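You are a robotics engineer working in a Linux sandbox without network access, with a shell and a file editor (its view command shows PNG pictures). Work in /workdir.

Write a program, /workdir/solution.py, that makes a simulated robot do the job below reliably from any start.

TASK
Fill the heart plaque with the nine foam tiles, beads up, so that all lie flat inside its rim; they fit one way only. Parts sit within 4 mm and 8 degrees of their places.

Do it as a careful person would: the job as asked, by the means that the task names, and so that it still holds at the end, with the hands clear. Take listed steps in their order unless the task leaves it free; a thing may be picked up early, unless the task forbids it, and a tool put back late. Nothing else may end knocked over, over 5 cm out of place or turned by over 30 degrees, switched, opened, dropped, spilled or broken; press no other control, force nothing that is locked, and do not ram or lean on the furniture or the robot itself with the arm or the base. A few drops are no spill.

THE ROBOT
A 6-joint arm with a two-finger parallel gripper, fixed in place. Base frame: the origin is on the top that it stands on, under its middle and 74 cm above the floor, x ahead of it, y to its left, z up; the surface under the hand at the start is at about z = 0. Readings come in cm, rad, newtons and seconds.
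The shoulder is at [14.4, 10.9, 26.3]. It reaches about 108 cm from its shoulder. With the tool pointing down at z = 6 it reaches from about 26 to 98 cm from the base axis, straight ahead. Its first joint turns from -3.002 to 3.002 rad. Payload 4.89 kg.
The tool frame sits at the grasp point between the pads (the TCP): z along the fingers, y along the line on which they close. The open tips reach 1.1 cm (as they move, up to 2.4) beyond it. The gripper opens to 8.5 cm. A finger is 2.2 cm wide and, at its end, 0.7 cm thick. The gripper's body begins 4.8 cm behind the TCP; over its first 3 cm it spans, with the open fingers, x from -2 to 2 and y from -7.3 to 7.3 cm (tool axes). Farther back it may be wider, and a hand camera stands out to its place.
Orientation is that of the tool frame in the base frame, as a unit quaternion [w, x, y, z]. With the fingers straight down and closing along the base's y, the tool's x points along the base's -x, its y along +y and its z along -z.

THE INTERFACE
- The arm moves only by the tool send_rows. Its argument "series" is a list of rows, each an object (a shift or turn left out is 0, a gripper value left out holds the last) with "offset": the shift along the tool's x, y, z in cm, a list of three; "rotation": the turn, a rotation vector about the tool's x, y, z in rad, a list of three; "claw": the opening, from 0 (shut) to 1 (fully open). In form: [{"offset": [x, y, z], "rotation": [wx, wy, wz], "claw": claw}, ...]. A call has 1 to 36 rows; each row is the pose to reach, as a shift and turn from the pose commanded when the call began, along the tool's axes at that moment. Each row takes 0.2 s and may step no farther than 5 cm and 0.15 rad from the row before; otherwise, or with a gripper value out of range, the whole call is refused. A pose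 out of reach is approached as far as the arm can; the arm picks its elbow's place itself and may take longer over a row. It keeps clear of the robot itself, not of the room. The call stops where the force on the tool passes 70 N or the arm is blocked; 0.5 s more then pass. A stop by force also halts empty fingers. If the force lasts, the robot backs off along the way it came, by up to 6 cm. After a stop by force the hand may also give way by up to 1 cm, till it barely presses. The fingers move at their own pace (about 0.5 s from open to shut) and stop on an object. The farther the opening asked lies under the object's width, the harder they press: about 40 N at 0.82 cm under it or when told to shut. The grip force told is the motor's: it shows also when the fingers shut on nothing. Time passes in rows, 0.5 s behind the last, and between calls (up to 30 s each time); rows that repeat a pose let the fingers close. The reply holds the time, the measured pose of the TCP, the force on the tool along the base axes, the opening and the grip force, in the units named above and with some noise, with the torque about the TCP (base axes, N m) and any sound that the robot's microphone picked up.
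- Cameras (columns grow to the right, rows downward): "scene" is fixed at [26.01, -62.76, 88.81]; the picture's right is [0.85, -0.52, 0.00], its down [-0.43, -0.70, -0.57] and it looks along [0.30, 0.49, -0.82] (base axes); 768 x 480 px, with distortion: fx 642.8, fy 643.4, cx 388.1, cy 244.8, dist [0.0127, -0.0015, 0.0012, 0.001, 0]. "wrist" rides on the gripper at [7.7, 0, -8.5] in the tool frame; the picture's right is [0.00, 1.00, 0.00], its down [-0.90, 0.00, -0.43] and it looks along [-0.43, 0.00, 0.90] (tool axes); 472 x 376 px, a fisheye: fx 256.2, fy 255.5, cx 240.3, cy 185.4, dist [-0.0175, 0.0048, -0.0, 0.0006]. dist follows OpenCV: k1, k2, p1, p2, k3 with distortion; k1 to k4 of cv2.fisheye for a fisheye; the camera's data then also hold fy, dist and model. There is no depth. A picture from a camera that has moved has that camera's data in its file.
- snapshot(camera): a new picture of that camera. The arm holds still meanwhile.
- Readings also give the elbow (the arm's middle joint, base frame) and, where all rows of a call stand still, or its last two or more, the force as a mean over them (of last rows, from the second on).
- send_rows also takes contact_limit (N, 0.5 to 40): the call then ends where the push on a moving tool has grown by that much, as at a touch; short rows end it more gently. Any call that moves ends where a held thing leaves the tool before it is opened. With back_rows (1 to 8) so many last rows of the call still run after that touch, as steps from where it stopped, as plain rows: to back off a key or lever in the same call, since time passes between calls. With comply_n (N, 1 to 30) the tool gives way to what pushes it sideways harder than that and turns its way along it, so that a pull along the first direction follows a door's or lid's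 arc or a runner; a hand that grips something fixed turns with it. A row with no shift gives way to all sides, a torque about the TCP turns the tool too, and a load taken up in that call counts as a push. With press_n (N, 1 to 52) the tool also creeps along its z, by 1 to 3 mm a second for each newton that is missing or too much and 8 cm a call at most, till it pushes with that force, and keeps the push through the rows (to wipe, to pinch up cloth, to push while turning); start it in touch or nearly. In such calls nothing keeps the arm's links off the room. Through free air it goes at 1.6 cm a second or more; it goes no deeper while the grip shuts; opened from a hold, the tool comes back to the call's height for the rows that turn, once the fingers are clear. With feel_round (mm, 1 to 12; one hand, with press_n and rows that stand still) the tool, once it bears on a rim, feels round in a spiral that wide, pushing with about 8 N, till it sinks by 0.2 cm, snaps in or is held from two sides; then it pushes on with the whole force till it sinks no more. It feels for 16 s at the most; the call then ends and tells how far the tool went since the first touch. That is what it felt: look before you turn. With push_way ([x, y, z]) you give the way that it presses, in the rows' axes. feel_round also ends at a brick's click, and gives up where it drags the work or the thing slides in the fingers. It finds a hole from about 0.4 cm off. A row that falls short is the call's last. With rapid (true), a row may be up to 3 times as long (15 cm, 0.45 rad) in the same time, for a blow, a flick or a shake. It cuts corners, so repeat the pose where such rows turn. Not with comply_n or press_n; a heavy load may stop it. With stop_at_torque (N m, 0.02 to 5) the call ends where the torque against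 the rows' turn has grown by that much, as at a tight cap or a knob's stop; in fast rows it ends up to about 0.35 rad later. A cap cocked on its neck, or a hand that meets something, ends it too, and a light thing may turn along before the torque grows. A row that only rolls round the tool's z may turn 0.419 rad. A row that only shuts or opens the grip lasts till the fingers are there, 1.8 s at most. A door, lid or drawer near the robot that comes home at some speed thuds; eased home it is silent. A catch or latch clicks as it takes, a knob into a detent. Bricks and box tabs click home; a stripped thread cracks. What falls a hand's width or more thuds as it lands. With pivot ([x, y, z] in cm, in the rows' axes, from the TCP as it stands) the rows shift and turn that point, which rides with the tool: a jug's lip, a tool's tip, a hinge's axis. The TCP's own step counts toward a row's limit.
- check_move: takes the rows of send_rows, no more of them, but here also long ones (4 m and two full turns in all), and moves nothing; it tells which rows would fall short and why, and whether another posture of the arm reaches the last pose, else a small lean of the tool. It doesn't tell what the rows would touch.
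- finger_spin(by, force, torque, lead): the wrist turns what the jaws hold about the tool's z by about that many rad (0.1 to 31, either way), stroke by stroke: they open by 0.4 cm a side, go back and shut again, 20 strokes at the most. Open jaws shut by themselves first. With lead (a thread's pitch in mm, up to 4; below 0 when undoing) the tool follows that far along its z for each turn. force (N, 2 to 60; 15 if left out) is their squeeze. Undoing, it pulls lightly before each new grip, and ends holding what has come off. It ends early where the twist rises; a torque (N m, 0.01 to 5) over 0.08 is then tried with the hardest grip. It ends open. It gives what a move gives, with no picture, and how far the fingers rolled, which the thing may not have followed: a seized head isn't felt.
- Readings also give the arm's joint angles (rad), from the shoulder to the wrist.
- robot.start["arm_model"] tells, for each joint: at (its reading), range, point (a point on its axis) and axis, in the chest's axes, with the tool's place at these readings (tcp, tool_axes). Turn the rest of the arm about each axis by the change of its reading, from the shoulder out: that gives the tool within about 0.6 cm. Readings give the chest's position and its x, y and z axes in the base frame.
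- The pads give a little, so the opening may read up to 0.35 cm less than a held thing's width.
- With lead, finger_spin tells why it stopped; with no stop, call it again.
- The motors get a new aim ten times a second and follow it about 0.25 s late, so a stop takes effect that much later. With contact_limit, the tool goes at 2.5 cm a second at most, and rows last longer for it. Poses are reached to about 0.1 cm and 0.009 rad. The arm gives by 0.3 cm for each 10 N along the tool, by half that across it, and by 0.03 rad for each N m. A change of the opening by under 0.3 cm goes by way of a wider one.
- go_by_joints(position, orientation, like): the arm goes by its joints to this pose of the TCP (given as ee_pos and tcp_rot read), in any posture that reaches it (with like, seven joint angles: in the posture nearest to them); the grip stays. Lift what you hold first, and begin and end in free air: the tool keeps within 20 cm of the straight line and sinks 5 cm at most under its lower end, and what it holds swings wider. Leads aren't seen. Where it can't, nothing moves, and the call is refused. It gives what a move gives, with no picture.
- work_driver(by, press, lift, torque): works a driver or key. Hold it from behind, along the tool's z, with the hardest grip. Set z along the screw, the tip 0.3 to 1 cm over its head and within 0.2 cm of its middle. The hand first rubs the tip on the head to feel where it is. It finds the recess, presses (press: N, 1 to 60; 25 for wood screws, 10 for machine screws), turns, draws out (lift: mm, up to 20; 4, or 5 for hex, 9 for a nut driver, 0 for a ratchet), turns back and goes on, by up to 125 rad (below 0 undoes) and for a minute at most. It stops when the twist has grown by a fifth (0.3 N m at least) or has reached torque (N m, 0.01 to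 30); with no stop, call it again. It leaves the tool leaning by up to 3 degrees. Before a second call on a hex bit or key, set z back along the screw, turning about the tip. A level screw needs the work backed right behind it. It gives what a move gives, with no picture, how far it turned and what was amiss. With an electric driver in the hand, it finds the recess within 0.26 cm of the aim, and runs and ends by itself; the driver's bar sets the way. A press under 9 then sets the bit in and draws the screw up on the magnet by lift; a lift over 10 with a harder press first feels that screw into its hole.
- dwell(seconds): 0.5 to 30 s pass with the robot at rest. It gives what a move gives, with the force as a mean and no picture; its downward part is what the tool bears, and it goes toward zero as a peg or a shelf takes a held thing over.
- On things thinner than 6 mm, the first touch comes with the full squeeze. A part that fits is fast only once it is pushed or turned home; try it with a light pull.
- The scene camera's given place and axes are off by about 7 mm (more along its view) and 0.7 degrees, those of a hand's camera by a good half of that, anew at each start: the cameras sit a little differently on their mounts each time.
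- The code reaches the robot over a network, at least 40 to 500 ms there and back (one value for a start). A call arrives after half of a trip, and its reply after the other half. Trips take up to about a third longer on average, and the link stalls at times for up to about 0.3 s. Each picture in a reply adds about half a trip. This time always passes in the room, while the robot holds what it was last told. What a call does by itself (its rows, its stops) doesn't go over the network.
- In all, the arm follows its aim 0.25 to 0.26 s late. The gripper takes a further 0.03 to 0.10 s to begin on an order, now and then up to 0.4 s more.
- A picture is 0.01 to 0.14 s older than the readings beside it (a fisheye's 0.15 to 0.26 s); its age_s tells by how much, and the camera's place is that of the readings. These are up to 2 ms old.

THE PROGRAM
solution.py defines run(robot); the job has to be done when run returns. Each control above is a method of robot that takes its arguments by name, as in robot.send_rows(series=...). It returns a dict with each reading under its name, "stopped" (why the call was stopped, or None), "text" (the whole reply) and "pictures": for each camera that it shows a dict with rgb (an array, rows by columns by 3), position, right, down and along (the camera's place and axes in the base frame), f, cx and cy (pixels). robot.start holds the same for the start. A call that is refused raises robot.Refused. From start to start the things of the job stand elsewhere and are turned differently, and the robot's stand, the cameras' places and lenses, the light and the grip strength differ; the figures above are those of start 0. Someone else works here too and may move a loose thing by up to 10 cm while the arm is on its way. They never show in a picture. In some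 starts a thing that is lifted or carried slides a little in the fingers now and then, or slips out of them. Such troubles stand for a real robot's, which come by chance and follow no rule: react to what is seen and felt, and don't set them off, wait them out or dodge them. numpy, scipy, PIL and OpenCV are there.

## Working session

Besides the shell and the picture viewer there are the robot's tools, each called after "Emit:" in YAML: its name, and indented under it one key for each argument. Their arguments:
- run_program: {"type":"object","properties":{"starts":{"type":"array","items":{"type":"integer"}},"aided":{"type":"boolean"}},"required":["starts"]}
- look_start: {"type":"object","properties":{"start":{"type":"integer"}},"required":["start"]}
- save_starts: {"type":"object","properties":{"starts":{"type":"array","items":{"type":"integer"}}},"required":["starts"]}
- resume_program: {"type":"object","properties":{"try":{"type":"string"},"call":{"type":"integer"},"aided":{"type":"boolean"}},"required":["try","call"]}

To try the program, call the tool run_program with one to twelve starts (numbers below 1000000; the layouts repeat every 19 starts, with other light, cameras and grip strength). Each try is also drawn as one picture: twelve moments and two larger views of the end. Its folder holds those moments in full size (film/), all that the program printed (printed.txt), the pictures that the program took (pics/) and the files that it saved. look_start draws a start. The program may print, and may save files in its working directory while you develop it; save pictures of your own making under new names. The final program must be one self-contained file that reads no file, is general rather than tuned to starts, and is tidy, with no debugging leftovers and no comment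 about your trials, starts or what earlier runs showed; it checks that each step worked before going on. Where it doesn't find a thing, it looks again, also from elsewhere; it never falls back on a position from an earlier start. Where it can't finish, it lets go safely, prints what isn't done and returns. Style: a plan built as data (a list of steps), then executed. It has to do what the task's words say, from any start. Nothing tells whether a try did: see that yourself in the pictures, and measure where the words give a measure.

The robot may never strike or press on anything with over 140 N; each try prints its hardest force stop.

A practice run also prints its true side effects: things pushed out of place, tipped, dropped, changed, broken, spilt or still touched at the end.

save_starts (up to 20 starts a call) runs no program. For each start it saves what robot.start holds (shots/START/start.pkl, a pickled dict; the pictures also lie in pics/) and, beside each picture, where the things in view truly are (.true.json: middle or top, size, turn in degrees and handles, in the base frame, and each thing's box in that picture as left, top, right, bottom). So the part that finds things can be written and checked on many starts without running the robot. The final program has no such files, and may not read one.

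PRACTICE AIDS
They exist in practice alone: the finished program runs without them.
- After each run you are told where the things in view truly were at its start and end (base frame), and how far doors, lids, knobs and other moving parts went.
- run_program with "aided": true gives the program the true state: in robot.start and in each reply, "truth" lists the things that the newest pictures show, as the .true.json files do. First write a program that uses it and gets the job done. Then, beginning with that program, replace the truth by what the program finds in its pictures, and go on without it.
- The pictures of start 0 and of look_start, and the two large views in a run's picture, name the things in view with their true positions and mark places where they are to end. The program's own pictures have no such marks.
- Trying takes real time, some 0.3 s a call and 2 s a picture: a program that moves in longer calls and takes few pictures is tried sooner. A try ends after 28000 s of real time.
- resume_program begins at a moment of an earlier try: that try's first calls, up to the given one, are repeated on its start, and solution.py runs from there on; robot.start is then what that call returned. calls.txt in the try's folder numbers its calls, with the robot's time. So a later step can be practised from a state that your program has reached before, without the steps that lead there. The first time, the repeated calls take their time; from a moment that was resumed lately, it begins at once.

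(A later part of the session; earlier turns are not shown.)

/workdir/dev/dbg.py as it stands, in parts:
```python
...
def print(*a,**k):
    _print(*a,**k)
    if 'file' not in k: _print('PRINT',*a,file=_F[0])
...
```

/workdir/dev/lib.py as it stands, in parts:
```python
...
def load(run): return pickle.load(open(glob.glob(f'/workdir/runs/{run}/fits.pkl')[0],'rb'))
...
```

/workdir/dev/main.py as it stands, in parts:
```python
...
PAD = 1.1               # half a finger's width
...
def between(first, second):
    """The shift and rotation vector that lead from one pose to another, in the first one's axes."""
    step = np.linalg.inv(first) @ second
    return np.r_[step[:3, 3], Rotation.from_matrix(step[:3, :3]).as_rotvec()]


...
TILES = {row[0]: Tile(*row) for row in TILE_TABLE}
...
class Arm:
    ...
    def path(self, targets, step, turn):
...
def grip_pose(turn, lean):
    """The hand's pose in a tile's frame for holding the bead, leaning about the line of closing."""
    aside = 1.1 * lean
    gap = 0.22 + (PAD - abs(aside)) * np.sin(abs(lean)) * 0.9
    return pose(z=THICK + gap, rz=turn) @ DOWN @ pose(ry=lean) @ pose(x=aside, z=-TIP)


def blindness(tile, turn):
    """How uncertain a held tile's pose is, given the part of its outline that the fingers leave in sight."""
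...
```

```bash
cd /workdir/dev && cat > e5.py <<'E'
from lib import *
import os
R={n:[] for n in TILES}; F={n:[] for n in TILES}
for run in sorted(glob.glob('/workdir/runs/'+sys.argv[1])):
    L=load(os.path.basename(run)); first={}
    for f,who,vs,name,a,k,r,pl,laid in L:
        for n,p in (laid or {}).items(): first.setdefault(n,p)
        if who=='inspect': F[name].append(between(pl@TILES[name].home,r[1]))
    for n,p in first.items(): R[n].append(between(TILES[n].snug,p)[[0,1,5]])
for n in R: print(n,np.mean(R[n],0),np.std(R[n],0),'final',np.mean(F[n],0),np.abs(F[n]).max(0),np.linalg.norm(np.array(F[n])[:,:2],axis=1).max().round(2))
E
python3 e5.py '009*'; cat > e6.py <<'E'
from lib import *
for t in TILES.values():
    o=[]
    for turn in np.arange(0,6.28,np.pi/12):
        into=grip_pose(turn,0)[:2,:2]; (x,y),(nx,ny)=(t.marks@into).T,(t.normals[t.mark_edge]@into).T
        shown=(x>0.9)|(np.abs(y)>1.9+(PAD-x)/3)|((np.abs(y)<0.4)&(x<-1.9))
        S=np.c_[nx,ny,(x*ny-y*nx)/3,((7.7-x)*nx-y*ny)/11][shown]
        C=np.linalg.inv(S.T@S+np.diag([0.01,30,0.01,0.01]))
        o.append((blindness(t,turn),np.sqrt(np.trace(C))))
    print(t.name); print(np.array(o).T.round(2))
E
python3 e6.py
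```

```text
green [ 0.01  -0.002  0.001] [0.022 0.028 0.006] final [ 0.037  0.063  0.035 -0.003  0.003  0.003] [0.071 0.134 0.11  0.03  0.018 0.016] 0.14
yellow [-0.003 -0.016  0.006] [0.052 0.107 0.004] final [ 0.091  0.044 -0.013  0.049  0.015  0.012] [0.17  0.082 0.097 0.111 0.045 0.021] 0.19
pink [ 0.014  0.029 -0.001] [0.064 0.038 0.009] final [ 0.129  0.101  0.064  0.002  0.009 -0.001] [0.191 0.137 0.109 0.029 0.043 0.014] 0.22
blue [ 0.029 -0.004  0.002] [0.051 0.043 0.005] final [0.001 0.058 0.067 0.001 0.023 0.002] [0.077 0.083 0.119 0.023 0.043 0.014] 0.11
red [-0.021 -0.003  0.009] [0.027 0.02  0.006] final [-0.087  0.045  0.056 -0.022 -0.009  0.003] [0.129 0.112 0.116 0.07  0.049 0.017] 0.14
orange [ 0.029  0.027 -0.002] [0.041 0.036 0.006] final [-0.06   0.094  0.045  0.032  0.003 -0.01 ] [0.105 0.118 0.124 0.062 0.033 0.019] 0.16
purple [-0.024  0.012  0.002] [0.059 0.036 0.004] final [-0.113  0.145  0.076  0.005 -0.018  0.001] [0.171 0.2   0.201 0.101 0.067 0.012] 0.23
teal [-0.021  0.087  0.001] [0.019 0.04  0.006] final [-0.162  0.102 -0.056 -0.053  0.039  0.002] [0.242 0.16  0.194 0.105 0.109 0.014] 0.27
white [ 0.    -0.025  0.001] [0.048 0.072 0.005] final [ 0.014  0.012  0.075 -0.011 -0.012  0.002] [0.098 0.144 0.132 0.025 0.028 0.01 ] 0.14
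green
[[0.32 0.31 0.31 0.37 0.58 0.59 0.6  0.61 0.64 0.7  0.74 0.38 0.33 0.32 0.34 0.48 1.04 1.29 1.32 0.74 0.49 0.43 0.4  0.36]
 [0.61 0.6  0.61 0.66 0.84 0.81 0.82 0.79 0.87 0.78 0.73 0.65 0.62 0.61 0.63 0.72 0.77 0.84 0.86 0.84 0.73 0.71 0.65 0.65]]
yellow
[[0.67 0.68 0.69 0.7  0.7  0.73 0.72 0.41 0.35 0.35 0.36 0.37 0.38 0.41 0.49 0.71 1.13 0.75 0.66 0.57 0.44 0.41 0.42 0.44]
 [0.77 0.77 0.78 0.74 0.93 0.93 0.97 0.68 0.64 0.61 0.6  0.64 0.64 0.66 0.73 0.77 0.8  0.82 0.79 0.69 0.67 0.64 0.65 0.66]]
pink
[[0.49 0.52 0.55 0.6  0.82 0.49 0.4  0.38 0.39 0.43 0.44 0.43 0.45 0.5  0.59 0.55 0.53 0.52 0.53 0.45 0.42 0.55 0.56 0.49]
 [0.8  0.84 0.92 0.92 0.97 0.85 0.78 0.71 0.74 0.8  0.77 0.74 0.77 0.82 0.87 0.82 0.82 0.84 0.85 0.76 0.76 0.83 0.87 0.82]]
blue
[[1.21 1.7  1.66 1.42 1.03 1.07 0.71 0.67 0.37 0.33 0.32 0.35 0.63 0.73 0.84 1.48 1.41 1.51 1.69 1.63 0.45 0.36 0.35 0.39]
 [1.67 1.16 1.1  1.3  1.07 1.07 0.99 1.08 0.85 0.76 0.75 0.82 1.12 0.99 1.05 1.04 1.25 1.03 1.03 1.   0.81 0.76 0.75 0.87]]
red
[[0.42 0.42 0.41 0.42 0.52 0.7  0.68 0.64 0.62 0.64 0.65 0.67 0.69 0.46 0.45 0.46 0.51 0.75 0.79 0.86 0.65 0.54 0.5  0.44]
 [0.71 0.73 0.69 0.72 0.86 0.93 0.99 0.93 0.84 0.9  0.88 0.85 0.88 0.73 0.74 0.77 0.76 0.81 1.05 0.92 0.8  0.81 0.76 0.72]]
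orange
[[0.44 0.42 0.41 0.4  0.4  0.4  0.44 0.77 0.66 0.65 0.63 0.59 0.55 0.55 0.67 0.48 0.44 0.48 0.5  0.51 0.56 0.66 0.7  0.62]
 [0.75 0.75 0.75 0.71 0.71 0.76 0.76 0.92 0.93 0.98 1.05 0.8  0.84 0.87 1.02 0.79 0.75 0.73 0.78 0.84 0.85 0.84 0.91 0.82]]
purple
[[0.66 0.68 0.57 0.54 0.55 0.65 0.7  0.55 0.55 0.67 0.66 0.61 0.58 0.58 0.62 0.61 0.64 0.6  0.59 0.58 0.56 0.64 0.7  0.73]
 [0.97 1.09 0.92 0.86 0.86 0.91 1.02 0.85 0.87 0.96 0.95 0.86 0.88 0.88 0.95 0.87 0.96 0.92 0.94 0.92 0.88 1.04 1.   1.  ]]
teal
[[0.51 0.48 0.48 0.49 0.51 0.56 0.73 0.95 0.63 0.59 0.62 0.58 0.56 0.55 0.54 0.86 0.73 0.56 0.53 0.56 0.8  0.95 0.96 0.92]
 [1.05 0.97 1.01 1.01 1.14 1.13 1.13 1.23 1.02 1.03 1.08 1.04 1.06 1.22 1.55 2.09 1.86 1.27 1.14 1.04 1.4  1.37 2.35 2.07]]
white
[[0.52 0.72 0.96 0.96 0.94 0.91 0.62 0.46 0.41 0.4  0.38 0.41 0.48 0.81 0.78 0.82 0.81 0.83 0.81 0.79 0.52 0.5  0.43 0.43]
 [0.99 1.04 1.1  0.98 0.99 1.07 1.01 0.95 0.88 0.85 0.79 0.85 1.05 1.39 1.34 0.99 0.99 1.08 1.2  1.76 1.04 0.87 0.89 0.94]]
```

```bash
cd /workdir && ls dev && wc dev/main.py && sed -n 1,420p dev/main.py
```

```text
M.npy
ba.py
ba2.py
ba3.py
ba_003_start9_00.npz
ba_003_start9_01.npz
ba_003_start9_10.npz
ba_003_start9_11.npz
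ba_005_start28_00.npz
ba_005_start28_01.npz
ba_005_start28_10.npz
ba_005_start28_11.npz
collect.py
dbg.py
e1.py
e2.py
e3.py
e4.py
e5.py
e6.py
head.py
lib.py
lp.py
main.py
mk.sh
model.pkl
old1.py
placed.pkl
shapes.pkl
shapes2.pkl
t1.py
t2.py
t3.py
t4.py
t5.py
t6.py
t7.py
t8.py
v1.py
v2.py
vis.py
x.npy
y.npy
y18.npy
  846  5044 42174 dev/main.py
"""Fill the heart plaque with its nine foam tiles, each carried by its bead.

Lengths are in cm, angles in rad, and poses are 4 x 4 matrices. The plaque's frame lies on its
floor, with y from the heart's tip to its notch. A tile's frame lies on its underside, below the
bead, and has the plaque's axes once the tile is laid.
"""
import cv2
import numpy as np
from scipy import ndimage
from scipy.spatial import cKDTree
from scipy.spatial.transform import Rotation

# The tiles in laying order. Each is the part of the heart nearest to its seed. A laid tile is slid
# off its exact place by "snug", which gathers the play of the seams round the tiles still to come.
#              name       colour           seed              snug
TILE_TABLE = [("green", (55, 136, 77), (6.420, 3.387), (0.03, 0.04)),
              ("yellow", (217, 186, 52), (2.184, 4.491), (0.12, 0.03)),
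              ("pink", (190, 105, 155), (3.996, -0.832), (0.14, 0.08)),
              ("blue", (45, 100, 196), (-6.628, 4.973), (-0.05, 0.02)),
              ("red", (208, 64, 75), (-2.212, 4.477), (-0.05, 0.06)),
              ("orange", (226, 125, 55), (-5.010, 0.279), (-0.10, 0.09)),
              ("purple", (123, 80, 185), (-0.331, 0.380), (-0.08, 0.14)),
              ("teal", (30, 140, 145), (-2.019, -3.422), (-0.10, 0.04)),
              ("white", (206, 200, 202), (1.216, -4.838), (0.00, 0.05))]

PLAN = ([("find_plaque",), ("calibrate",)]
        + [("lay", name) for name, *_ in TILE_TABLE]
        + [("inspect",)])

SEAM = 0.11             # gap between two tiles
INSET = 0.537           # from the rim's row of dots to the tiles
RIM_PLAY = 0.05         # gap between a tile and the rim
THICK = 0.6             # height of a tile and of the rim
FLANK = 0.43            # how much of a tile's side shows in a picture
BEAD_WIDTH, BEAD_TOP = 1.25, 2.05
BOARD_Z, FLOOR_Z = 0.8, 1.7
DOT_COUNT, DOT_Z = 139, 0.76
WOOD = np.array([200.0, 170.0, 130.0])

TIP = 2.4               # from the TCP to the ends of the nearly shut fingers
PAD = 1.1               # half a finger's width
OPEN = 0.28             # clears a bead and stays off the beads next to it
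LOOK_Z = 10.5           # lowest TCP height at which the empty hand travels
LEVEL = (1, 1, 1e-4, 1e-5, 1e-5, 0.3)       # the freedom of a tile that lies flat
DOWN = np.diag([-1.0, 1.0, -1.0, 1.0])


class Failed(Exception):
    """A step did not work out."""


# ---------------------------------------------------------------------------------------- geometry

def pose(x=0.0, y=0.0, z=0.0, rx=0.0, ry=0.0, rz=0.0):
    matrix = np.eye(4)
    matrix[:3, :3] = Rotation.from_rotvec([rx, ry, rz]).as_matrix()
    matrix[:3, 3] = x, y, z
    return matrix


def between(first, second):
    """The shift and rotation vector that lead from one pose to another, in the first one's axes."""
    step = np.linalg.inv(first) @ second
    return np.r_[step[:3, 3], Rotation.from_matrix(step[:3, :3]).as_rotvec()]


def apply(matrix, points):
    return points @ matrix[:3, :3].T + matrix[:3, 3]


def at_height(points, z):
    return np.concatenate([points, np.zeros_like(points[..., :1]) + np.asarray(z)[..., None]], -1)


def unit(vectors):
    return vectors / (np.linalg.norm(vectors, axis=-1, keepdims=True) + 1e-9)


def wrap(angle):
    return (angle + np.pi) % (2 * np.pi) - np.pi


def sides(polygon):
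    """The edge vectors and outward normals of an anticlockwise polygon."""
    edges = np.roll(polygon, -1, 0) - polygon
    return edges, unit(np.c_[edges[:, 1], -edges[:, 0]])


def spread(polygon, count):
    """Evenly spaced points round a polygon."""
    run_up = np.r_[0, np.cumsum(np.linalg.norm(sides(polygon)[0], axis=1))]
    stops = np.arange(count) / count * run_up[-1]
    return np.stack([np.interp(stops, run_up, np.r_[column, column[0]]) for column in polygon.T], 1)


def heart_outline():
    arc = np.radians(np.arange(-36, 145, 18))
    right = np.vstack([[0, -8.638], [3.997, 3.17] + 5.097 * np.c_[np.cos(arc), np.sin(arc)]])
    right[-1] -= right[-1, 0]
    return np.vstack([right, right[-2:0:-1] * [-1, 1]])


HEART = heart_outline()
DOTS = at_height(spread(HEART, DOT_COUNT), DOT_Z)


def cut_out(limits):
    """The corners of the region within limits (normal, reach, label), and each edge's label."""
    corners = [(np.array(corner), None) for corner in ((-20, -20), (20, -20), (20, 20), (-20, 20))]
    for normal, reach, label in limits:
        kept = []
        for (here, old), (there, _) in zip(corners, corners[1:] + corners[:1]):
            near, far = normal @ here - reach, normal @ there - reach
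            if near <= 0:
                kept.append((here, old))
            if near * far < 0:
                kept.append((here + (there - here) * near / (near - far), label if near < 0 else old))
        corners = kept
    return np.array([corner for corner, _ in corners]), [label for _, label in corners]


class Tile:
    """A tile's shape, colour and place in the plaque."""

    def __init__(self, name, colour, seed, snug):
        self.name, self.colour, self.pale = name, unit(np.array(colour)), np.ptp(colour) < 30
        limits = [(normal, normal @ corner - INSET, "rim")
                  for corner, edge, normal in zip(HEART, *sides(HEART))
                  if (corner + edge / 2)[0] * seed[0] > 0 or normal[1] < 0]
        for other, _, far_seed, _ in TILE_TABLE:
            if other != name:
                normal = unit(np.subtract(far_seed, seed))
                limits.append((normal, normal @ np.add(far_seed, seed) / 2 - SEAM / 2, other))
        corners, self.neighbours = cut_out(limits)
        moments = cv2.moments(corners.astype(np.float32))
        middle = np.array([moments["m10"], moments["m01"]]) / moments["m00"]
        self.corners = corners - middle
        self.home, self.snug = pose(*middle), pose(*(middle + snug))
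        edges, self.normals = sides(self.corners)
        marks = [(k, self.corners[k] + unit(edge) * along) for k, edge in enumerate(edges)
                 for along in np.arange(0.2, np.linalg.norm(edge) - 0.15, 0.1)]
        self.mark_edge = np.array([k for k, _ in marks])
        self.marks = np.array([point for _, point in marks])


TILES = {row[0]: Tile(*row) for row in TILE_TABLE}


def solve(residuals, guess, freedom, scale, rounds=6):
    """Robust least squares; each unknown is drawn to zero, with its freedom as standard deviation."""
    guess = np.array(guess, float)
    stiffness = np.diag(1 / np.square(freedom))
    for _ in range(rounds):
        miss = residuals(guess)
        slopes = np.stack([residuals(guess + step) - miss for step in 1e-5 * np.eye(len(guess))]) / 1e-5
        weighted = slopes / (scale ** 2 + miss ** 2)
        guess -= np.linalg.solve(weighted @ slopes.T + stiffness, weighted @ miss + stiffness @ guess)
    return guess


# ------------------------------------------------------------------------------------------ vision

class View:
    """A picture with its camera. A hand camera's view also knows the hand and what the fingers hide."""

    def __init__(self, picture, hand=None, width=0.0):
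        self.rgb = np.asarray(picture["rgb"], np.float32)
        self.focal = np.array([picture["f"], picture.get("fy", picture["f"])])
        self.centre = np.array([picture["cx"], picture["cy"]])
        self.dist = np.array(picture.get("dist", np.zeros(5)), float)
        self.fisheye = picture.get("model") == "fisheye"
        self.hand, self.width, self.balance = hand, width, np.ones(3)
        left, _, right = np.linalg.svd(np.c_[picture["right"], picture["down"], picture["along"]])
        self.eye = pose(*picture["position"])
        self.eye[:3, :3] = left @ right
        self.anchor = self.eye.copy()
        if hand is not None:
            self.anchor[:3, 3] = hand[:3, 3]

    def mounted(self, mount):
        """Puts the hand camera where its mount says, counted from the TCP in the camera's given axes."""
        self.eye = self.anchor @ mount
        return self

    def project(self, points):
        local = apply(np.linalg.inv(self.eye), points)
        off_axis = np.hypot(local[..., 0], local[..., 1]) + 1e-9
        angle = np.arctan2(off_axis, local[..., 2])
        if self.fisheye:
            radius, terms = angle, self.dist
        else:
            radius, terms = np.tan(np.minimum(angle, 1.1)), self.dist[[0, 1, 4]]
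        radius = radius * np.polyval(np.r_[terms[::-1], 1], radius ** 2)
        return local[..., :2] * (radius / off_axis)[..., None] * self.focal + self.centre

    def sees(self, points):
        pixels = self.project(points)
        seen = np.all((pixels > 6) & (pixels < np.array(self.rgb.shape[1::-1]) - 7), axis=-1)
        if self.fisheye:
            seen &= np.linalg.norm((pixels - self.centre) / self.focal, axis=-1) < 0.98
        if self.hand is not None:
            into_hand = np.linalg.inv(self.hand)
            eye = apply(into_hand, self.eye[:3, 3])
            rays = apply(into_hand, points) - eye
            at_tips = eye + rays * (TIP - eye[2]) / np.maximum(rays[..., 2:], 1e-3)
            behind, outside = PAD - at_tips[..., 0], np.abs(at_tips[..., 1]) - self.width / 2
            seen &= (behind < 4.4) & ((behind < -0.1) | (outside < -0.2) | (outside > 1.3 + behind / 3))
        return seen

    def colours(self, pixels):
        return self.balance * np.maximum(cv2.remap(self.rgb, pixels.astype(np.float32), None, cv2.INTER_CUBIC), 0)

    def balance_on(self, plaque):
        """Takes out the camera's colour cast by the wooden board round the plaque."""
        patch = apply(plaque, grid(30, 12, 1.0) + [0, 0, BOARD_Z - FLOOR_Z])
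        wooden = self.sees(patch) & (np.linalg.norm(patch - plaque[:3, 3], axis=-1) > 12)
        if wooden.sum() > 50:
            self.balance = self.balance * unit(WOOD) / np.median(unit(self.colours(self.project(patch))[wooden]), 0)
        return self


def grid(half_x, half_y, step):
    across, along = (np.arange(-round(half / step), round(half / step) + 1) * step for half in (half_x, half_y))
    return at_height(np.stack(np.meshgrid(across, along), -1), 0.0)


def match(evidence, polygon, step, turns, filled):
    """For each cell of a map, the largest sum of evidence under a polygon centred there, and its turn."""
    half = int(np.linalg.norm(polygon, axis=1).max() / step) + 3
    best, best_turn = np.full(evidence.shape, -np.inf), np.zeros(evidence.shape)
    for turn in turns:
        corners = [np.int32(np.round((polygon @ pose(rz=turn)[:2, :2].T / step + half) * 4 + 1.5))]
        stencil = np.zeros((8 * half + 4,) * 2, np.float32)
        if filled:
            cv2.fillPoly(stencil, corners, 1.0)
        else:
            cv2.polylines(stencil, corners, True, 1.0, 3)
        stencil = cv2.resize(stencil, None, fx=0.25, fy=0.25, interpolation=cv2.INTER_AREA)
        total = cv2.filter2D(evidence.astype(np.float32), -1, stencil, borderType=cv2.BORDER_CONSTANT)
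        best_turn[total > best] = turn
        best = np.maximum(best, total)
    return best * step / np.linalg.norm(sides(polygon)[0], axis=1).sum(), best_turn


def spot_plaque(view, frame, half, step, turns):
    """The best match for the dark heart-shaped rim round a frame: (score, pose)."""
    cells = grid(half, half, step)
    points = apply(frame, cells + [0, 0, THICK / 2])
    light = ndimage.grey_opening(np.log(view.colours(view.project(points))[..., 0] + 5), int(0.9 / step))
    dark = np.clip(ndimage.black_tophat(light, int(3 / step)) / 0.6, 0, 1) * view.sees(points)
    score, turn = match(ndimage.gaussian_filter(dark, 0.25 / step) - ndimage.gaussian_filter(dark, 2 / step),
                        HEART, step, turns, filled=False)
    peak = np.unravel_index(score.argmax(), score.shape)
    return score[peak], frame @ pose(*cells[peak], rz=turn[peak])


def find_dots(view):
    """The pixels of small bright dots on a dark ground."""
    blue = view.rgb[..., 2]
    fine = cv2.GaussianBlur(blue, (0, 0), 0.7)
    peak = fine - cv2.GaussianBlur(blue, (0, 0), 1.6)
    ground = cv2.morphologyEx(fine, cv2.MORPH_OPEN, cv2.getStructuringElement(cv2.MORPH_ELLIPSE, (7, 7)))
    rows, columns = np.nonzero((peak == ndimage.maximum_filter(peak, 3)) & (peak > 3) & (ground < 0.72 * fine))
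    return np.c_[columns, rows].astype(float)


def pair_dots(view, plaque):
    """The rim's dots that show where they are expected, and their exact pixels."""
    points = apply(plaque, DOTS)
    expected = view.project(points)
    shown = view.sees(points) & (cKDTree(find_dots(view)).query(expected)[0] < 2)
    size = 0.11 * view.focal[0] / np.linalg.norm(points[shown] - view.eye[:3, 3], axis=1)
    window = grid(5, 5, 0.5)[..., :2].reshape(-1, 2)
    reach = np.square(window).sum(1) / size[:, None] ** 2
    pixels = expected[shown]
    for _ in range(8):
        blue = ndimage.map_coordinates(view.rgb[..., 2], (pixels[:, None] + window).T[::-1], order=1).T
        low = np.where(reach < 2.6, blue, 255).min(1, keepdims=True)
        high = np.where(reach < 1, blue, 0).max(1, keepdims=True)
        weight = np.clip((blue - low) / (high - low + 1e-6) - 0.35, 0, 0.3) * (reach < 2.6)
        pixels = pixels + weight @ window / (weight.sum(1, keepdims=True) + 1e-9)
    near = np.linalg.norm(pixels - expected[shown], axis=1) < 2
    return DOTS[shown][near], pixels[near]


def fit_rim(views, mount, plaque, freedom, bands):
    """Fits the camera's mount and the plaque's pose to the rim's dots: (mount, plaque, dots that agree).

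    The row of dots is first matched as a curve, within ever narrower bands of pixels, then dot by dot.
    """
    def misses(change):
        new_mount, new_plaque = mount @ pose(*change[:6]), plaque @ pose(*change[6:])
        return np.concatenate([((view.mounted(new_mount).project(apply(new_plaque, points)) - pixels) * across)
                               .sum(-1).ravel() for view, points, pixels, across in pairs])

    change = np.zeros(12)
    curve = at_height(spread(HEART, 2000), DOT_Z)
    for band in (*bands, None, None):
        pairs, guess = [], plaque @ pose(*change[6:])
        for view in views:
            view.mounted(mount @ pose(*change[:6]))
            if band:
                line, pixels = view.project(apply(guess, curve)), find_dots(view)
                distance, nearest = cKDTree(line).query(pixels)
                keep = (distance < band) & view.sees(apply(guess, curve[nearest]))
                pairs.append((view, curve[nearest[keep]], pixels[keep], sides(line)[1][nearest[keep]]))
            else:
                pairs.append((view, *pair_dots(view, guess), np.eye(2)[:, None]))
        change = solve(misses, change, freedom, band / 6 if band else 0.3)
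    agreeing = np.sum(np.abs(misses(change)) < 0.6) / 2
    return mount @ pose(*change[:6]), plaque @ pose(*change[6:]), agreeing / len(views)


def likeness(colours, tile):
    """From 0 to 1, how much more the colours resemble this tile than the wood, grey or any other tile."""
    palette = np.array([tile.colour, unit(WOOD)] + [other.colour for other in TILES.values() if other is not tile])
    angles = np.arccos(np.clip(unit(colours + 1) @ palette.T, -1, 1))
    own, rival = angles[..., 0], angles[..., 1:].min(-1)
    return np.clip(0.5 + 1.5 * (rival - own) / (rival + own), 0, 1) * np.clip(colours.max(-1) / 20 - 1, 0, 1)


def spot_tile(view, tile, frame, half, step, count=1):
    """The best matches for a tile lying about level round a frame, as a list of (score, pose)."""
    cells = grid(*half, step)
    points = apply(frame, cells + [0, 0, THICK - 0.1])
    colours, seen = view.colours(view.project(points)), view.sees(points)
    like = likeness(colours, tile) * seen
    relief, soft = (np.log(colours[..., 2] + 5), 0.06) if tile.pale else (like, 0.3)
    slope = np.array(np.gradient(ndimage.gaussian_filter(relief, 0.7 if tile.pale else 0.2 / step), step))
    slope *= seen / (np.linalg.norm(slope, axis=0) + soft)
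    inflow = -np.gradient(slope[0], axis=0) - np.gradient(slope[1], axis=1)
    score, turn = match(inflow, tile.corners * (0.95 if tile.pale else 1), step, np.arange(0, 6.28, 0.1), filled=True)
    score *= np.minimum(ndimage.uniform_filter(like, int(3.5 / step)) / 0.6, 1)
    peaks = np.argwhere(score == ndimage.maximum_filter(score, int(5 / step)))
    peaks = sorted(map(tuple, peaks), key=lambda peak: -score[peak])[:count]
    return [(score[peak], frame @ pose(*cells[peak], rz=turn[peak])) for peak in peaks]


def find_edges(view, tile, guess, band, hemmed):
    """Looks across a tile's expected outline for its edges: (tile points, pixels, normals, marks in sight).

    A side that faces the camera makes two steps: one of shade at its top, one of colour at its foot.
    Other edges, and those hemmed in by a neighbour, make one step at the top.
    """
    top, foot = (apply(guess, at_height(tile.marks, z)) for z in (THICK, THICK - FLANK))
    outward = at_height(tile.normals[tile.mark_edge], 0.0) @ guess[:3, :3].T
    facing = np.sum((view.eye[:3, 3] - top) * outward, 1) > 0
    facing &= ~np.isin(tile.neighbours, hemmed)[tile.mark_edge]
    pixels = view.project(top)
    along = unit(view.project(top + 0.01 * np.cross(guess[:3, 2], outward)) - pixels)
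    normals = np.c_[-along[:, 1], along[:, 0]]
    flank = (facing * np.sum((view.project(foot) - pixels) * normals, 1))[:, None]
    offsets = np.arange(-band - 2, band + 2.01, 0.25)

    def profile(start):
        line = pixels[:, None] + normals[:, None] * (start + offsets)[..., None]
        return sum(view.colours(line + aside * along[:, None]) for aside in (-1.5, 0, 1.5)) / 3

    inner = profile(-2.0)
    hue = unit(inner)
    at_top, at_foot = (4 * ndimage.gaussian_filter1d(profile(start), 2.5, axis=1, order=1) for start in (0, flank))
    top_shade, foot_shade = np.sum(at_top * hue, -1), np.sum(at_foot * hue, -1)
    overlap = np.exp(-flank ** 2 / PAR['ov'])
    strength = np.sqrt(PAR['c'] * np.square(at_foot - foot_shade[..., None] * hue).sum(-1) + np.where(foot_shade < 0, 1, PAR['up']) * foot_shade ** 2
                       + (top_shade - overlap * foot_shade) ** 2 / (PAR['l'] - overlap ** 2))
    score = strength * likeness(inner, tile) * np.exp(-0.3 * (offsets / band) ** 2)
    crest = (strength == ndimage.maximum_filter1d(strength, 3, axis=1)) & (np.abs(offsets) <= band)
    peak = np.clip((score * crest).argmax(1), 1, len(offsets) - 2)
    before, best, after = (strength[np.arange(len(peak)), peak + k] for k in (-1, 0, 1))
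    shift = offsets[peak] + 0.125 * (before - after) / np.minimum(before - 2 * best + after, -1e-6)
    seen = view.sees(top)
    found = seen & ((score * crest).max(1) > 1.5)
    return at_height(tile.marks, THICK)[found], (pixels + normals * shift[:, None])[found], normals[found], seen.sum()


PAR = dict(ov=4, c=4, l=1.15, up=0.2)


def fit_tile(views, tile, guess, freedom, bands=(6, 4, 2.5, 2), hemmed=(), pivot=None):
    """Fits a tile's pose to its edges in the views: (share of the visible outline that agrees, pose).

    The freedom counts along and about the axes of the pivot, or else of the tile. A seventh unknown
    takes up how far the outline swells or shrinks with the exposure.
    """
    def moved(change):
        return pivot @ pose(*change[:6]) @ from_pivot

    def misses(change):
        place = moved(change)
        return change[6] + np.concatenate([np.sum((view.project(apply(place, points)) - pixels) * normals, 1)
                                           for view, (points, pixels, normals, _) in zip(views, edges)])

    pivot = guess if pivot is None else pivot
    from_pivot, change = np.linalg.inv(pivot) @ guess, np.zeros(7)
    for band in bands:
        edges = [find_edges(view, tile, moved(change), band, hemmed) for view in views]
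        change = solve(misses, change, (*freedom, 0.15), band / 5, rounds=4)
    visible = max(sum(edge[3] for edge in edges), 40)
    return np.exp(-np.square(misses(change))).sum() / visible, moved(change)


def best_of(scored):
    return max(scored, key=lambda entry: entry[0])


def triangulate_tile(views, tile, guess, hemmed=()):
    """A tile's pose from close views, level or tilted, given where the first view shows it: (share, pose)."""
    sight = guess[:3, 3] - views[0].eye[:3, 3]
    starts = [pose(*(sight / sight[2] * rise)) @ guess @ pose(rx=rx, ry=ry)
              for rise in (0, -0.8, 0.9) for rx, ry in ((0, 0), (0.3, 0), (-0.3, 0), (0, 0.3), (0, -0.3))]
    freedom = (1, 1, 1, 0.2, 0.2, 0.3)
    best = (0.0, guess)
    for start in starts:
        best = best_of([best, fit_tile(views, tile, start, freedom, (8, 6, 4, 2.5), hemmed)])
        if best[0] > 0.85:
            break
    return fit_tile(views, tile, best[1], freedom, (2.5, 2, 2), hemmed)


# --------------------------------------------------------------------------------------------- arm
```

```bash
cd /workdir && sed -n 420,1000p dev/main.py
```

```text
# --------------------------------------------------------------------------------------------- arm

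class Arm:
    """Moves the hand to poses in the base frame, along paths that keep the last joint in its range."""

    def __init__(self, robot):
        self.robot, self.reading = robot, robot.start
        model = robot.start["arm_model"]
        points = np.array(model["point"], float)
        self.base = points[0, :2] + robot.start["chest position"][:2]
        self.sideways = (points[5] - points[0]) @ model["axis"][1]
        self.length = (model["tcp"] - points[5]) @ model["axis"][6]

    @property
    def hand(self):
        turn = Rotation.from_quat(np.roll(self.reading["tcp_rot"], -1))
        return pose(*self.reading["ee_pos"], *turn.as_rotvec())

    @property
    def width(self):
        return self.reading["width"]

    def wrist(self, hand):
        """The wrist's distance from the base axis, and the first joint's angle."""
        x, y = (hand[:2, 3] - self.length * hand[:2, 2]) - self.base
        return np.hypot(x, y), np.arctan2(y, x) - np.arcsin(min(self.sideways / np.hypot(x, y), 1))

    def split(self, hand):
        """A hand pose as radius, azimuth, height, lean about x and y, and roll from the joint's middle."""
        x, y = hand[:2, 3] - self.base
        lean = unit(np.array([hand[1, 2], -hand[0, 2]])) * np.arccos(np.clip(-hand[2, 2], -1, 1))
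        level = pose(0, 0, 0, *-lean) @ hand @ DOWN
        roll = wrap(np.arctan2(level[1, 0], level[0, 0]) - self.wrist(hand)[1])
        return np.array([np.hypot(x, y), np.arctan2(y, x), hand[2, 3], *lean, roll])

    def join(self, radius, azimuth, z, lean_x, lean_y, roll):
        leaning = pose(*(self.base + radius * np.array([np.cos(azimuth), np.sin(azimuth)])), z, lean_x, lean_y)
        return leaning @ pose(rz=self.wrist(leaning @ DOWN)[1] + roll) @ DOWN

    def path(self, targets, step, turn):
        poses = [self.hand]
        for target in targets:
            start, way = self.split(poses[-1]), self.split(target) - self.split(poses[-1])
            length = np.linalg.norm([way[0], way[1] * (start[0] + max(way[0], 0)), way[2]])
            bend = np.linalg.norm(way[3:5]) + abs(way[5]) + abs(self.wrist(target)[1] - self.wrist(poses[-1])[1])
            count = int(max(length / step, bend / turn)) + 1
            while True:
                leg = [self.join(*(start + way * k / count)) for k in range(1, count + 1)]
                if all(np.linalg.norm(between(*pair)[3:]) < turn for pair in zip(poses[-1:] + leg, leg)):
                    break
                count += 1
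            poses += leg
        return poses

    @staticmethod
    def rows(poses):
        steps = [between(poses[0], later) for later in poses[1:]]
        return [{"offset": step[:3].tolist(), "rotation": step[3:].tolist()} for step in steps]

    def reaches(self, *targets):
        try:
            reply = self.robot.check_move(series=self.rows(self.path(targets, 15, 0.6)))
        except self.robot.Refused:
            return False
        return "fall short" not in reply["text"]

    def move(self, *targets, step=4.0, hold=0, touch=None):
        """Goes through the targets, then stands for some rows. Tells whether nothing stopped it."""
        poses = self.path(targets, step, 0.145)
        poses += poses[-1:] * hold
        guard = {"contact_limit": touch} if touch else {}
        for first in range(0, len(poses) - 1, 36):
            self.reading = self.robot.send_rows(series=self.rows(poses[first:first + 37]), **guard)
            if self.reading["stopped"]:
                return False
        return True

    def travel(self, *targets, **options):
        if not self.move(*targets, **options):
            raise Failed(f"the arm stopped: {self.reading['stopped']}")

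    def settle(self, target, tolerance):
        """Works the fingertips onto their target against the joints' friction."""
        for _ in range(8):
            miss = between(self.hand @ pose(z=TIP), target @ pose(z=TIP))
            if np.linalg.norm(miss * [1, 1, 0.5, 2, 2, 3]) < tolerance:
                break
            self.travel(self.hand @ pose(*(0.7 * between(self.hand, target))), hold=1)

    def claw(self, opening):
        self.reading = self.robot.send_rows(series=[{"claw": opening}] * 3)

    def raised(self, z):
        """The hand's pose, lifted to at least this height."""
        return pose(z=max(z - self.hand[2, 3], 0)) @ self.hand


# --------------------------------------------------------------------------------------------- job

def grip_pose(turn, lean):
    """The hand's pose in a tile's frame for holding the bead, leaning about the line of closing."""
    aside = 1.1 * lean
    gap = 0.22 + (PAD - abs(aside)) * np.sin(abs(lean)) * 0.9
    return pose(z=THICK + gap, rz=turn) @ DOWN @ pose(ry=lean) @ pose(x=aside, z=-TIP)


def blindness(tile, turn):
    """How uncertain a held tile's pose is, given the part of its outline that the fingers leave in sight."""
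    x, y = (tile.marks @ grip_pose(turn, 0)[:2, :2]).T
    shown = np.abs(y) > 1.9 + (PAD - x) / 3
    shown |= x > 0.9
    points, normals = tile.marks[shown], tile.normals[tile.mark_edge[shown]]
    slopes = np.c_[normals, (points[:, 0] * normals[:, 1] - points[:, 1] * normals[:, 0]) / 3, np.ones(len(points))]
    return np.sqrt(np.trace(np.linalg.inv(slopes.T @ slopes + 0.1 * np.eye(4))))


def roomiest_entry(tile, laid):
    """The pose near a tile's place that leaves the widest gap to the rim and to the laid tiles."""
    normals = sides(HEART)[1]
    before = np.roll(normals, 1, 0)
    wall = HEART - (INSET - RIM_PLAY) * (normals + before) / (1 + np.sum(normals * before, 1))[:, None]
    blocks = [np.array([HEART[k - 1], HEART[k], wall[k], wall[k - 1]]) for k in range(len(HEART))]
    blocks += [apply(place, at_height(TILES[name].corners, 0.0))[:, :2] for name, place in laid.items()]
    shifts = grid(0.6, 0.6, 0.02)[..., :2].reshape(-1, 2)
    corners, room = tile.corners + tile.snug[:2, 3], 0.25
    for block in blocks:
        axes = np.vstack([sides(block)[1], -tile.normals]).T
        room = np.minimum(room, np.max((corners @ axes).min(0) - (block @ axes).max(0) + shifts @ axes, 1))
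    return pose(*shifts[np.argmax(room - 0.1 * np.linalg.norm(shifts, axis=1))]) @ tile.snug


def is_seated(tile, place):
    """Whether a pose in the plaque's frame has the tile flat on the floor at its own place."""
    off = between(tile.home, place)
    return np.hypot(*off[:2]) < 0.3 and abs(off[2]) < 0.2 and np.hypot(*off[3:5]) < 0.07 and abs(off[5]) < 0.09


class Job:
    """The steps of the plan, and what they have found out."""

    def __init__(self, robot):
        self.robot, self.arm = robot, Arm(robot)
        pictures = robot.start["pictures"]
        first = View(pictures["wrist"], self.arm.hand, self.arm.width)
        self.mount, self.balance = np.linalg.inv(first.anchor) @ first.eye, np.ones(3)
        self.overviews = [View(pictures["scene"])]
        self.plaque = None
        self.laid = {}          # name: pose in the plaque's frame, for tiles seen seated

    # Looking

    def snap(self):
        view = View(self.robot.snapshot(camera="wrist")["pictures"]["wrist"], self.arm.hand, self.arm.width)
        view.balance = self.balance
        return view.mounted(self.mount)

    def snap_scene(self):
        return View(self.robot.snapshot(camera="scene")["pictures"]["scene"])

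    def look(self, spot, height=LOOK_Z, back=4.0, side=0.0, roll=0.0, pitch=0.0):
        """Takes a hand camera view of a spot, leaning out or in as far as the arm's reach demands."""
        radius, azimuth = self.arm.split(spot @ DOWN)[:2]
        for lean in (0, 0.15, -0.15, 0.3, -0.3, 0.45, 0.6):
            over = self.arm.join(radius, azimuth, 0, -lean * np.sin(azimuth), lean * np.cos(azimuth), roll)
            hand = over @ pose(-back, side, -height, ry=pitch)
            hand[2, 3] = height
            way = [self.arm.raised(LOOK_Z), hand] if self.arm.hand[2, 3] < LOOK_Z - 1 else [hand]
            if self.arm.wrist(hand)[0] > 28 and self.arm.reaches(*way):
                self.arm.travel(*way, hold=3)
                return self.snap()
        raise Failed("a place to look from is out of reach")

    def hints(self, tile, views):
        """Where the views suggest that a tile lies, the likeliest first."""
        board = self.plaque @ pose(z=BOARD_Z - FLOOR_Z)
        found = [entry for view in views for entry in spot_tile(view, tile, board, (48, 34), 0.16, 4)]
        spots = []
        for score, spot in sorted(found, key=lambda entry: -entry[0]):
            apart = all(np.linalg.norm(between(spot, other)[:2]) > 5 for other in spots)
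            if score > 0.3 and apart and np.linalg.norm(spot[:2, 3] - self.arm.base) > 12:
                spots.append(spot)
        return spots[:3]

    def measure(self, tile, spot, roll):
        """A tile's pose from close views round a spot, or None if it is not there."""
        for _ in range(3):
            views = [self.look(spot, back=6.0, side=3.5, roll=roll)]
            inside = np.linalg.norm(between(self.plaque, spot)[:2]) < 10
            level = self.plaque[2, 3] + (0 if inside else BOARD_Z - FLOOR_Z)
            score, guess = spot_tile(views[0], tile, pose(*spot[:2, 3], level), (14, 14), 0.1)[0]
            if score < 0.3:
                return None
            moved, spot = np.linalg.norm(between(spot, guess)[:2]), guess
            if moved < 4:
                break
        views += [self.look(spot, back=back, side=side, roll=roll) for back, side in ((6.0, -3.5), (1.0, 0.0))]
        hemmed = ("rim", *self.laid) if inside else ()
        if inside:
            self.follow_plaque(views)
            for name, place in self.laid.items():
                share, now = fit_tile(views, TILES[name], self.plaque @ place, LEVEL, (4, 2.5, 2), (*hemmed, tile.name))
                if share > 0.6:
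                    self.laid[name] = np.linalg.inv(self.plaque) @ now
        share, lying = triangulate_tile(views, tile, guess, hemmed)
        x, y, z = lying[:3, 3]
        ground = min(self.plaque[2, 3] - FLOOR_Z + np.array([0, BOARD_Z, FLOOR_Z]), key=lambda top: abs(top - z))
        flat = pose(x, y, ground, rz=np.arctan2(lying[1, 0], lying[0, 0]))
        flat_share, flat = fit_tile(views, tile, flat, LEVEL, (4, 2.5, 2), hemmed)
        if flat_share > share - 0.12:
            lying = flat
        return lying if share > 0.55 else None

    def locate(self, tile, last_seen=None):
        """Finds a tile: where it was last, where the pictures so far suggest, or by looking round anew."""
        def spots():
            if last_seen is not None:
                yield last_seen, np.clip(self.arm.split(self.arm.hand)[5], -2.6, 2.6)
            else:
                yield from ((spot, 0.0) for spot in self.hints(tile, self.overviews))
            for x, y, roll in ((0, 0, 1.5), (18, 0, 0), (-15, 0, 0), (15, -14, 1.5), (-12, -14, -1.5), (0, 16, 1.5)):
                view = self.look(self.plaque @ pose(x, y), height=26, roll=roll)
                self.overviews = [view, self.snap_scene().balance_on(self.plaque)]
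                yield from ((spot, roll / 2) for spot in self.hints(tile, self.overviews))

        for spot, roll in spots():
            try:
                lying = self.measure(tile, spot, roll)
            except Failed as trouble:
                print(f"{tile.name}: {trouble}")
                continue
            if lying is not None:
                return lying
        raise Failed(f"the {tile.name} tile is nowhere to be seen with its bead up")

    def follow_plaque(self, views):
        """Keeps up with the plaque, which has some play between its pegs."""
        freedom = [1e-6] * 6 + [0.2, 0.2, 1e-6, 1e-6, 1e-6, 0.02]
        _, plaque, dots = fit_rim(views, self.mount, self.plaque, freedom, (6, 3))
        if dots > 25:
            self.plaque = plaque

    def in_hand(self, tile, held):
        """Looks at the held tile over the plaque and gives its pose in the hand, where it may have slid."""
        self.check_grip()
        views = [self.snap()]
        self.follow_plaque(views)
        hand = self.arm.hand
        pads = hand @ pose(z=TIP - 0.4)
        firm_share, firm = fit_tile(views, tile, hand @ held, (0.1, 0.02, 0.01, 0.002, 0.003, 0.05), (4, 2.5, 2), pivot=pads)
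        share, slid = fit_tile(views, tile, hand @ held, (0.4, 0.03, 0.4, 0.01, 0.15, 0.2), (12, 8, 5, 3, 2), pivot=pads)
        if max(share, firm_share) < 0.4:
            return held
        return np.linalg.inv(hand) @ (slid if share > firm_share + 0.12 else firm)

    # Handling

    def check_grip(self):
        if not BEAD_WIDTH - 0.45 < self.arm.width < BEAD_WIDTH + 0.3:
            raise Failed(f"the fingers do not hold the bead (opening {self.arm.width} cm)")

    def choose_grip(self, tile, lying):
        """The reachable grip that leans least and shows the held tile best."""
        options = []
        for turn in np.arange(0, 6.28, np.pi / 12):
            for lean in (0, 0.15, -0.15, 0.3, -0.3, 0.42, -0.42, 0.54, -0.54):
                grip = grip_pose(turn, lean)
                ends = lying @ grip, self.plaque @ tile.home @ grip
                rolls = np.array([self.arm.split(end)[5] for end in ends])
                if np.abs(rolls).max() < 2.7 and 28.5 < self.arm.wrist(ends[0])[0] < 91:
                    options.append((blindness(tile, turn) + 4 * abs(lean) + 0.02 * np.ptp(rolls), grip))
        for _, grip in sorted(options, key=lambda option: option[0]):
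            hand = lying @ grip
            if self.arm.reaches(pose(z=LOOK_Z - hand[2, 3]) @ hand, pose(z=-0.3) @ hand):
                return grip
        raise Failed("no grip on the bead is in reach")

    def pick_up(self, tile, lying):
        """Takes a tile by its bead and gives its pose in the hand."""
        grip = self.choose_grip(tile, lying)
        ready = lying @ pose(z=BEAD_TOP - THICK + 0.4) @ grip
        self.arm.travel(pose(z=LOOK_Z - ready[2, 3]) @ ready, pose(z=1) @ ready)
        self.arm.travel(ready, hold=2)
        self.arm.settle(ready, 0.12)
        hemmed = ("rim", *self.laid) if np.linalg.norm(between(self.plaque, lying)[:2]) < 10 else ()
        share, now = fit_tile([self.snap()], tile, lying, (0.3, 0.3, 0.05, 0.02, 0.02, 0.1), hemmed=hemmed)
        if share < 0.35 or np.linalg.norm(between(lying, now)[:2]) > 0.35:
            raise Failed("the tile is no longer where it was seen")
        if not self.arm.move(lying @ grip, step=0.25, touch=5, hold=1):
            if between(lying @ grip, self.arm.hand)[2] < -0.5:
                raise Failed("the fingers met something above the tile")
            self.arm.travel(pose(z=0.15) @ self.arm.hand)
        self.arm.claw(0.0)
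        self.check_grip()
        held = np.linalg.inv(self.arm.hand) @ lying
        return pose(y=-held[1, 3], z=-0.08) @ held       # the pads centre the bead and draw it up a little

    def put_in(self, tile, held):
        """Carries the held tile over its place, lowers it into the plaque and slides it snug."""
        def hand_for(place, height):
            return self.plaque @ place @ pose(z=height) @ np.linalg.inv(held)

        entry = roomiest_entry(tile, self.laid)
        over = hand_for(entry, BEAD_TOP + 1.0)
        self.arm.travel(self.arm.raised(over[2, 3]), step=1.0)
        self.check_grip()
        self.arm.travel(over, step=3.0, hold=3)
        held = self.in_hand(tile, held)
        for _ in range(3):
            self.arm.move(hand_for(entry, THICK + 0.9), step=0.4, touch=5, hold=3)
            held = self.in_hand(tile, held)
            for height in (0.6, 0.4, 0.25):
                self.arm.move(hand_for(entry, THICK + height), step=0.2, touch=4, hold=1)
            self.arm.settle(hand_for(entry, THICK + 0.25), 0.05)
            self.arm.move(hand_for(entry, -0.6), step=0.1, touch=4)
            self.check_grip()
            if between(self.plaque, self.arm.hand @ held)[2] < 0.25:
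                break
        else:
            raise Failed("the tile does not sink to the plaque's floor")
        sunk = between(self.plaque, self.arm.hand @ held)[2] + 0.08
        way = unit(between(entry, tile.snug)[:2])
        for _ in range(3):
            free = self.arm.move(hand_for(tile.snug @ pose(*(0.05 * way)), sunk), step=0.12, touch=5, hold=1)
            if not free or between(self.plaque @ tile.snug, self.arm.hand @ held)[:2] @ way > -0.01:
                break

    def let_go(self):
        """Sets down whatever the fingers hold, opens them and rises clear."""
        if 0.3 < self.arm.width < BEAD_WIDTH + 0.3:
            self.arm.move(pose(z=TIP - self.arm.hand[2, 3]) @ self.arm.hand, step=0.1, touch=3)
        self.arm.claw(OPEN)
        self.arm.move(pose(z=2) @ self.arm.hand, step=1.0)

    # Steps of the plan

    def find_plaque(self):
        self.arm.claw(OPEN)
        views = self.overviews
        for azimuth in (0.0, 0.8, -0.8, 1.5, -1.5, None):
            score, spot = best_of(spot_plaque(view, pose(*self.arm.base, FLOOR_Z), 95, 0.3, np.arange(0, 6.28, 0.08))
                                  for view in views)
            if score > 0.35:
                view = self.look(spot, height=26)
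                score, plaque = spot_plaque(view, spot, 22, 0.15, np.arange(0, 6.28, 0.03))
                if score > 0.4:
                    self.plaque, self.balance = plaque, view.balance_on(plaque).balance
                    self.overviews = [self.overviews[0].balance_on(plaque), view]
                    return
            if azimuth is not None:
                views = [self.look(self.arm.join(55, azimuth, 0, 0, 0, 0) @ DOWN, height=32), self.snap_scene()]
        raise Failed("the heart plaque is nowhere to be seen")

    def calibrate(self):
        """Feels the height of the plaque's floor, then fits the camera's mount to the dots on the rim."""
        radius, azimuth, floor = self.arm.split(self.plaque @ DOWN)[:3]
        on_floor = self.arm.join(radius, azimuth, floor + TIP, 0, 0, -2.0)
        self.arm.travel(pose(z=3) @ on_floor)
        if self.arm.move(pose(z=0.6) @ on_floor, step=0.4, touch=4):
            if self.arm.move(pose(z=-2) @ on_floor, step=0.1, touch=4):
                raise Failed("the plaque's floor cannot be felt")
        self.plaque[2, 3] = self.arm.hand[2, 3] - TIP
        for _ in range(2):
            views = [self.look(self.plaque, 8.5, back, side, roll, pitch) for back, side, roll, pitch in
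                     ((3, 3, -2.0, 0), (2, -3, -0.7, 0.2), (3, 3, 0.7, 0), (2, -3, 2.0, 0.2))]
            guess = spot_plaque(views[0], self.plaque, 16, 0.15, np.arange(-0.3, 0.3, 0.02))[1]
            freedom = (0.6, 0.6, 1, 0.02, 0.02, 0.02, 1, 1, 1e-3, 1e-4, 1e-4, 0.1)
            mount, plaque, dots = fit_rim(views, self.mount, guess, freedom, (16, 8, 4, 2))
            if dots > 50:
                self.mount, self.plaque = mount, plaque
                self.overviews[-1].mounted(mount)
                return
        raise Failed("the dots on the rim do not match the heart")

    def lay(self, name):
        """Brings a tile to its place, again and again until it is seen seated there."""
        tile = TILES[name]
        last_seen = self.plaque @ self.laid.pop(name) if name in self.laid else None
        for tries_left in reversed(range(7)):
            lying = self.locate(tile, last_seen)
            place = np.linalg.inv(self.plaque) @ lying
            if is_seated(tile, place):
                self.laid[name] = place
                return
            if tries_left:
                try:
                    self.put_in(tile, self.pick_up(tile, lying))
                except Failed as trouble:
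                    print(f"{name}: {trouble}")
                last_seen = pose(*self.arm.hand[:2, 3])
                self.let_go()
        raise Failed(f"the {name} tile would not seat")

    def inspect(self):
        """Looks over the whole heart, and lays once more whatever is missing or out of place."""
        for _ in range(2):
            roll = np.clip(self.arm.split(self.arm.hand)[5], -2.6, 2.6)
            views = [self.look(self.plaque, 13, 6.0, side, roll) for side in (-4, 4)]
            self.follow_plaque(views)
            doubtful = []
            for name, tile in TILES.items():
                share, lying = fit_tile(views, tile, self.plaque @ tile.snug, (0.5, 0.5, 0.3, 0.05, 0.05, 0.1),
                                        hemmed=("rim", *TILES))
                if name not in self.laid or share < 0.5 or not is_seated(tile, np.linalg.inv(self.plaque) @ lying):
                    doubtful.append(name)
            if not doubtful:
                return
            for name in doubtful:
                self.attempt("lay", name)

    def attempt(self, step, *arguments):
        try:
            getattr(self, step)(*arguments)
        except (Failed, self.robot.Refused) as trouble:
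            print(f"{step} failed: {trouble}")
            self.let_go()
            return False
        return True


def run(robot):
    job = Job(robot)
    for step, *arguments in PLAN:
        if not job.attempt(step, *arguments) and step != "lay":
            break
    job.arm.move(job.arm.raised(25))
    missing = [name for name in TILES if name not in job.laid]
    print(f"Not done: no seated tile in {', '.join(missing)}." if missing else "All nine tiles lie flat in the heart.")
```

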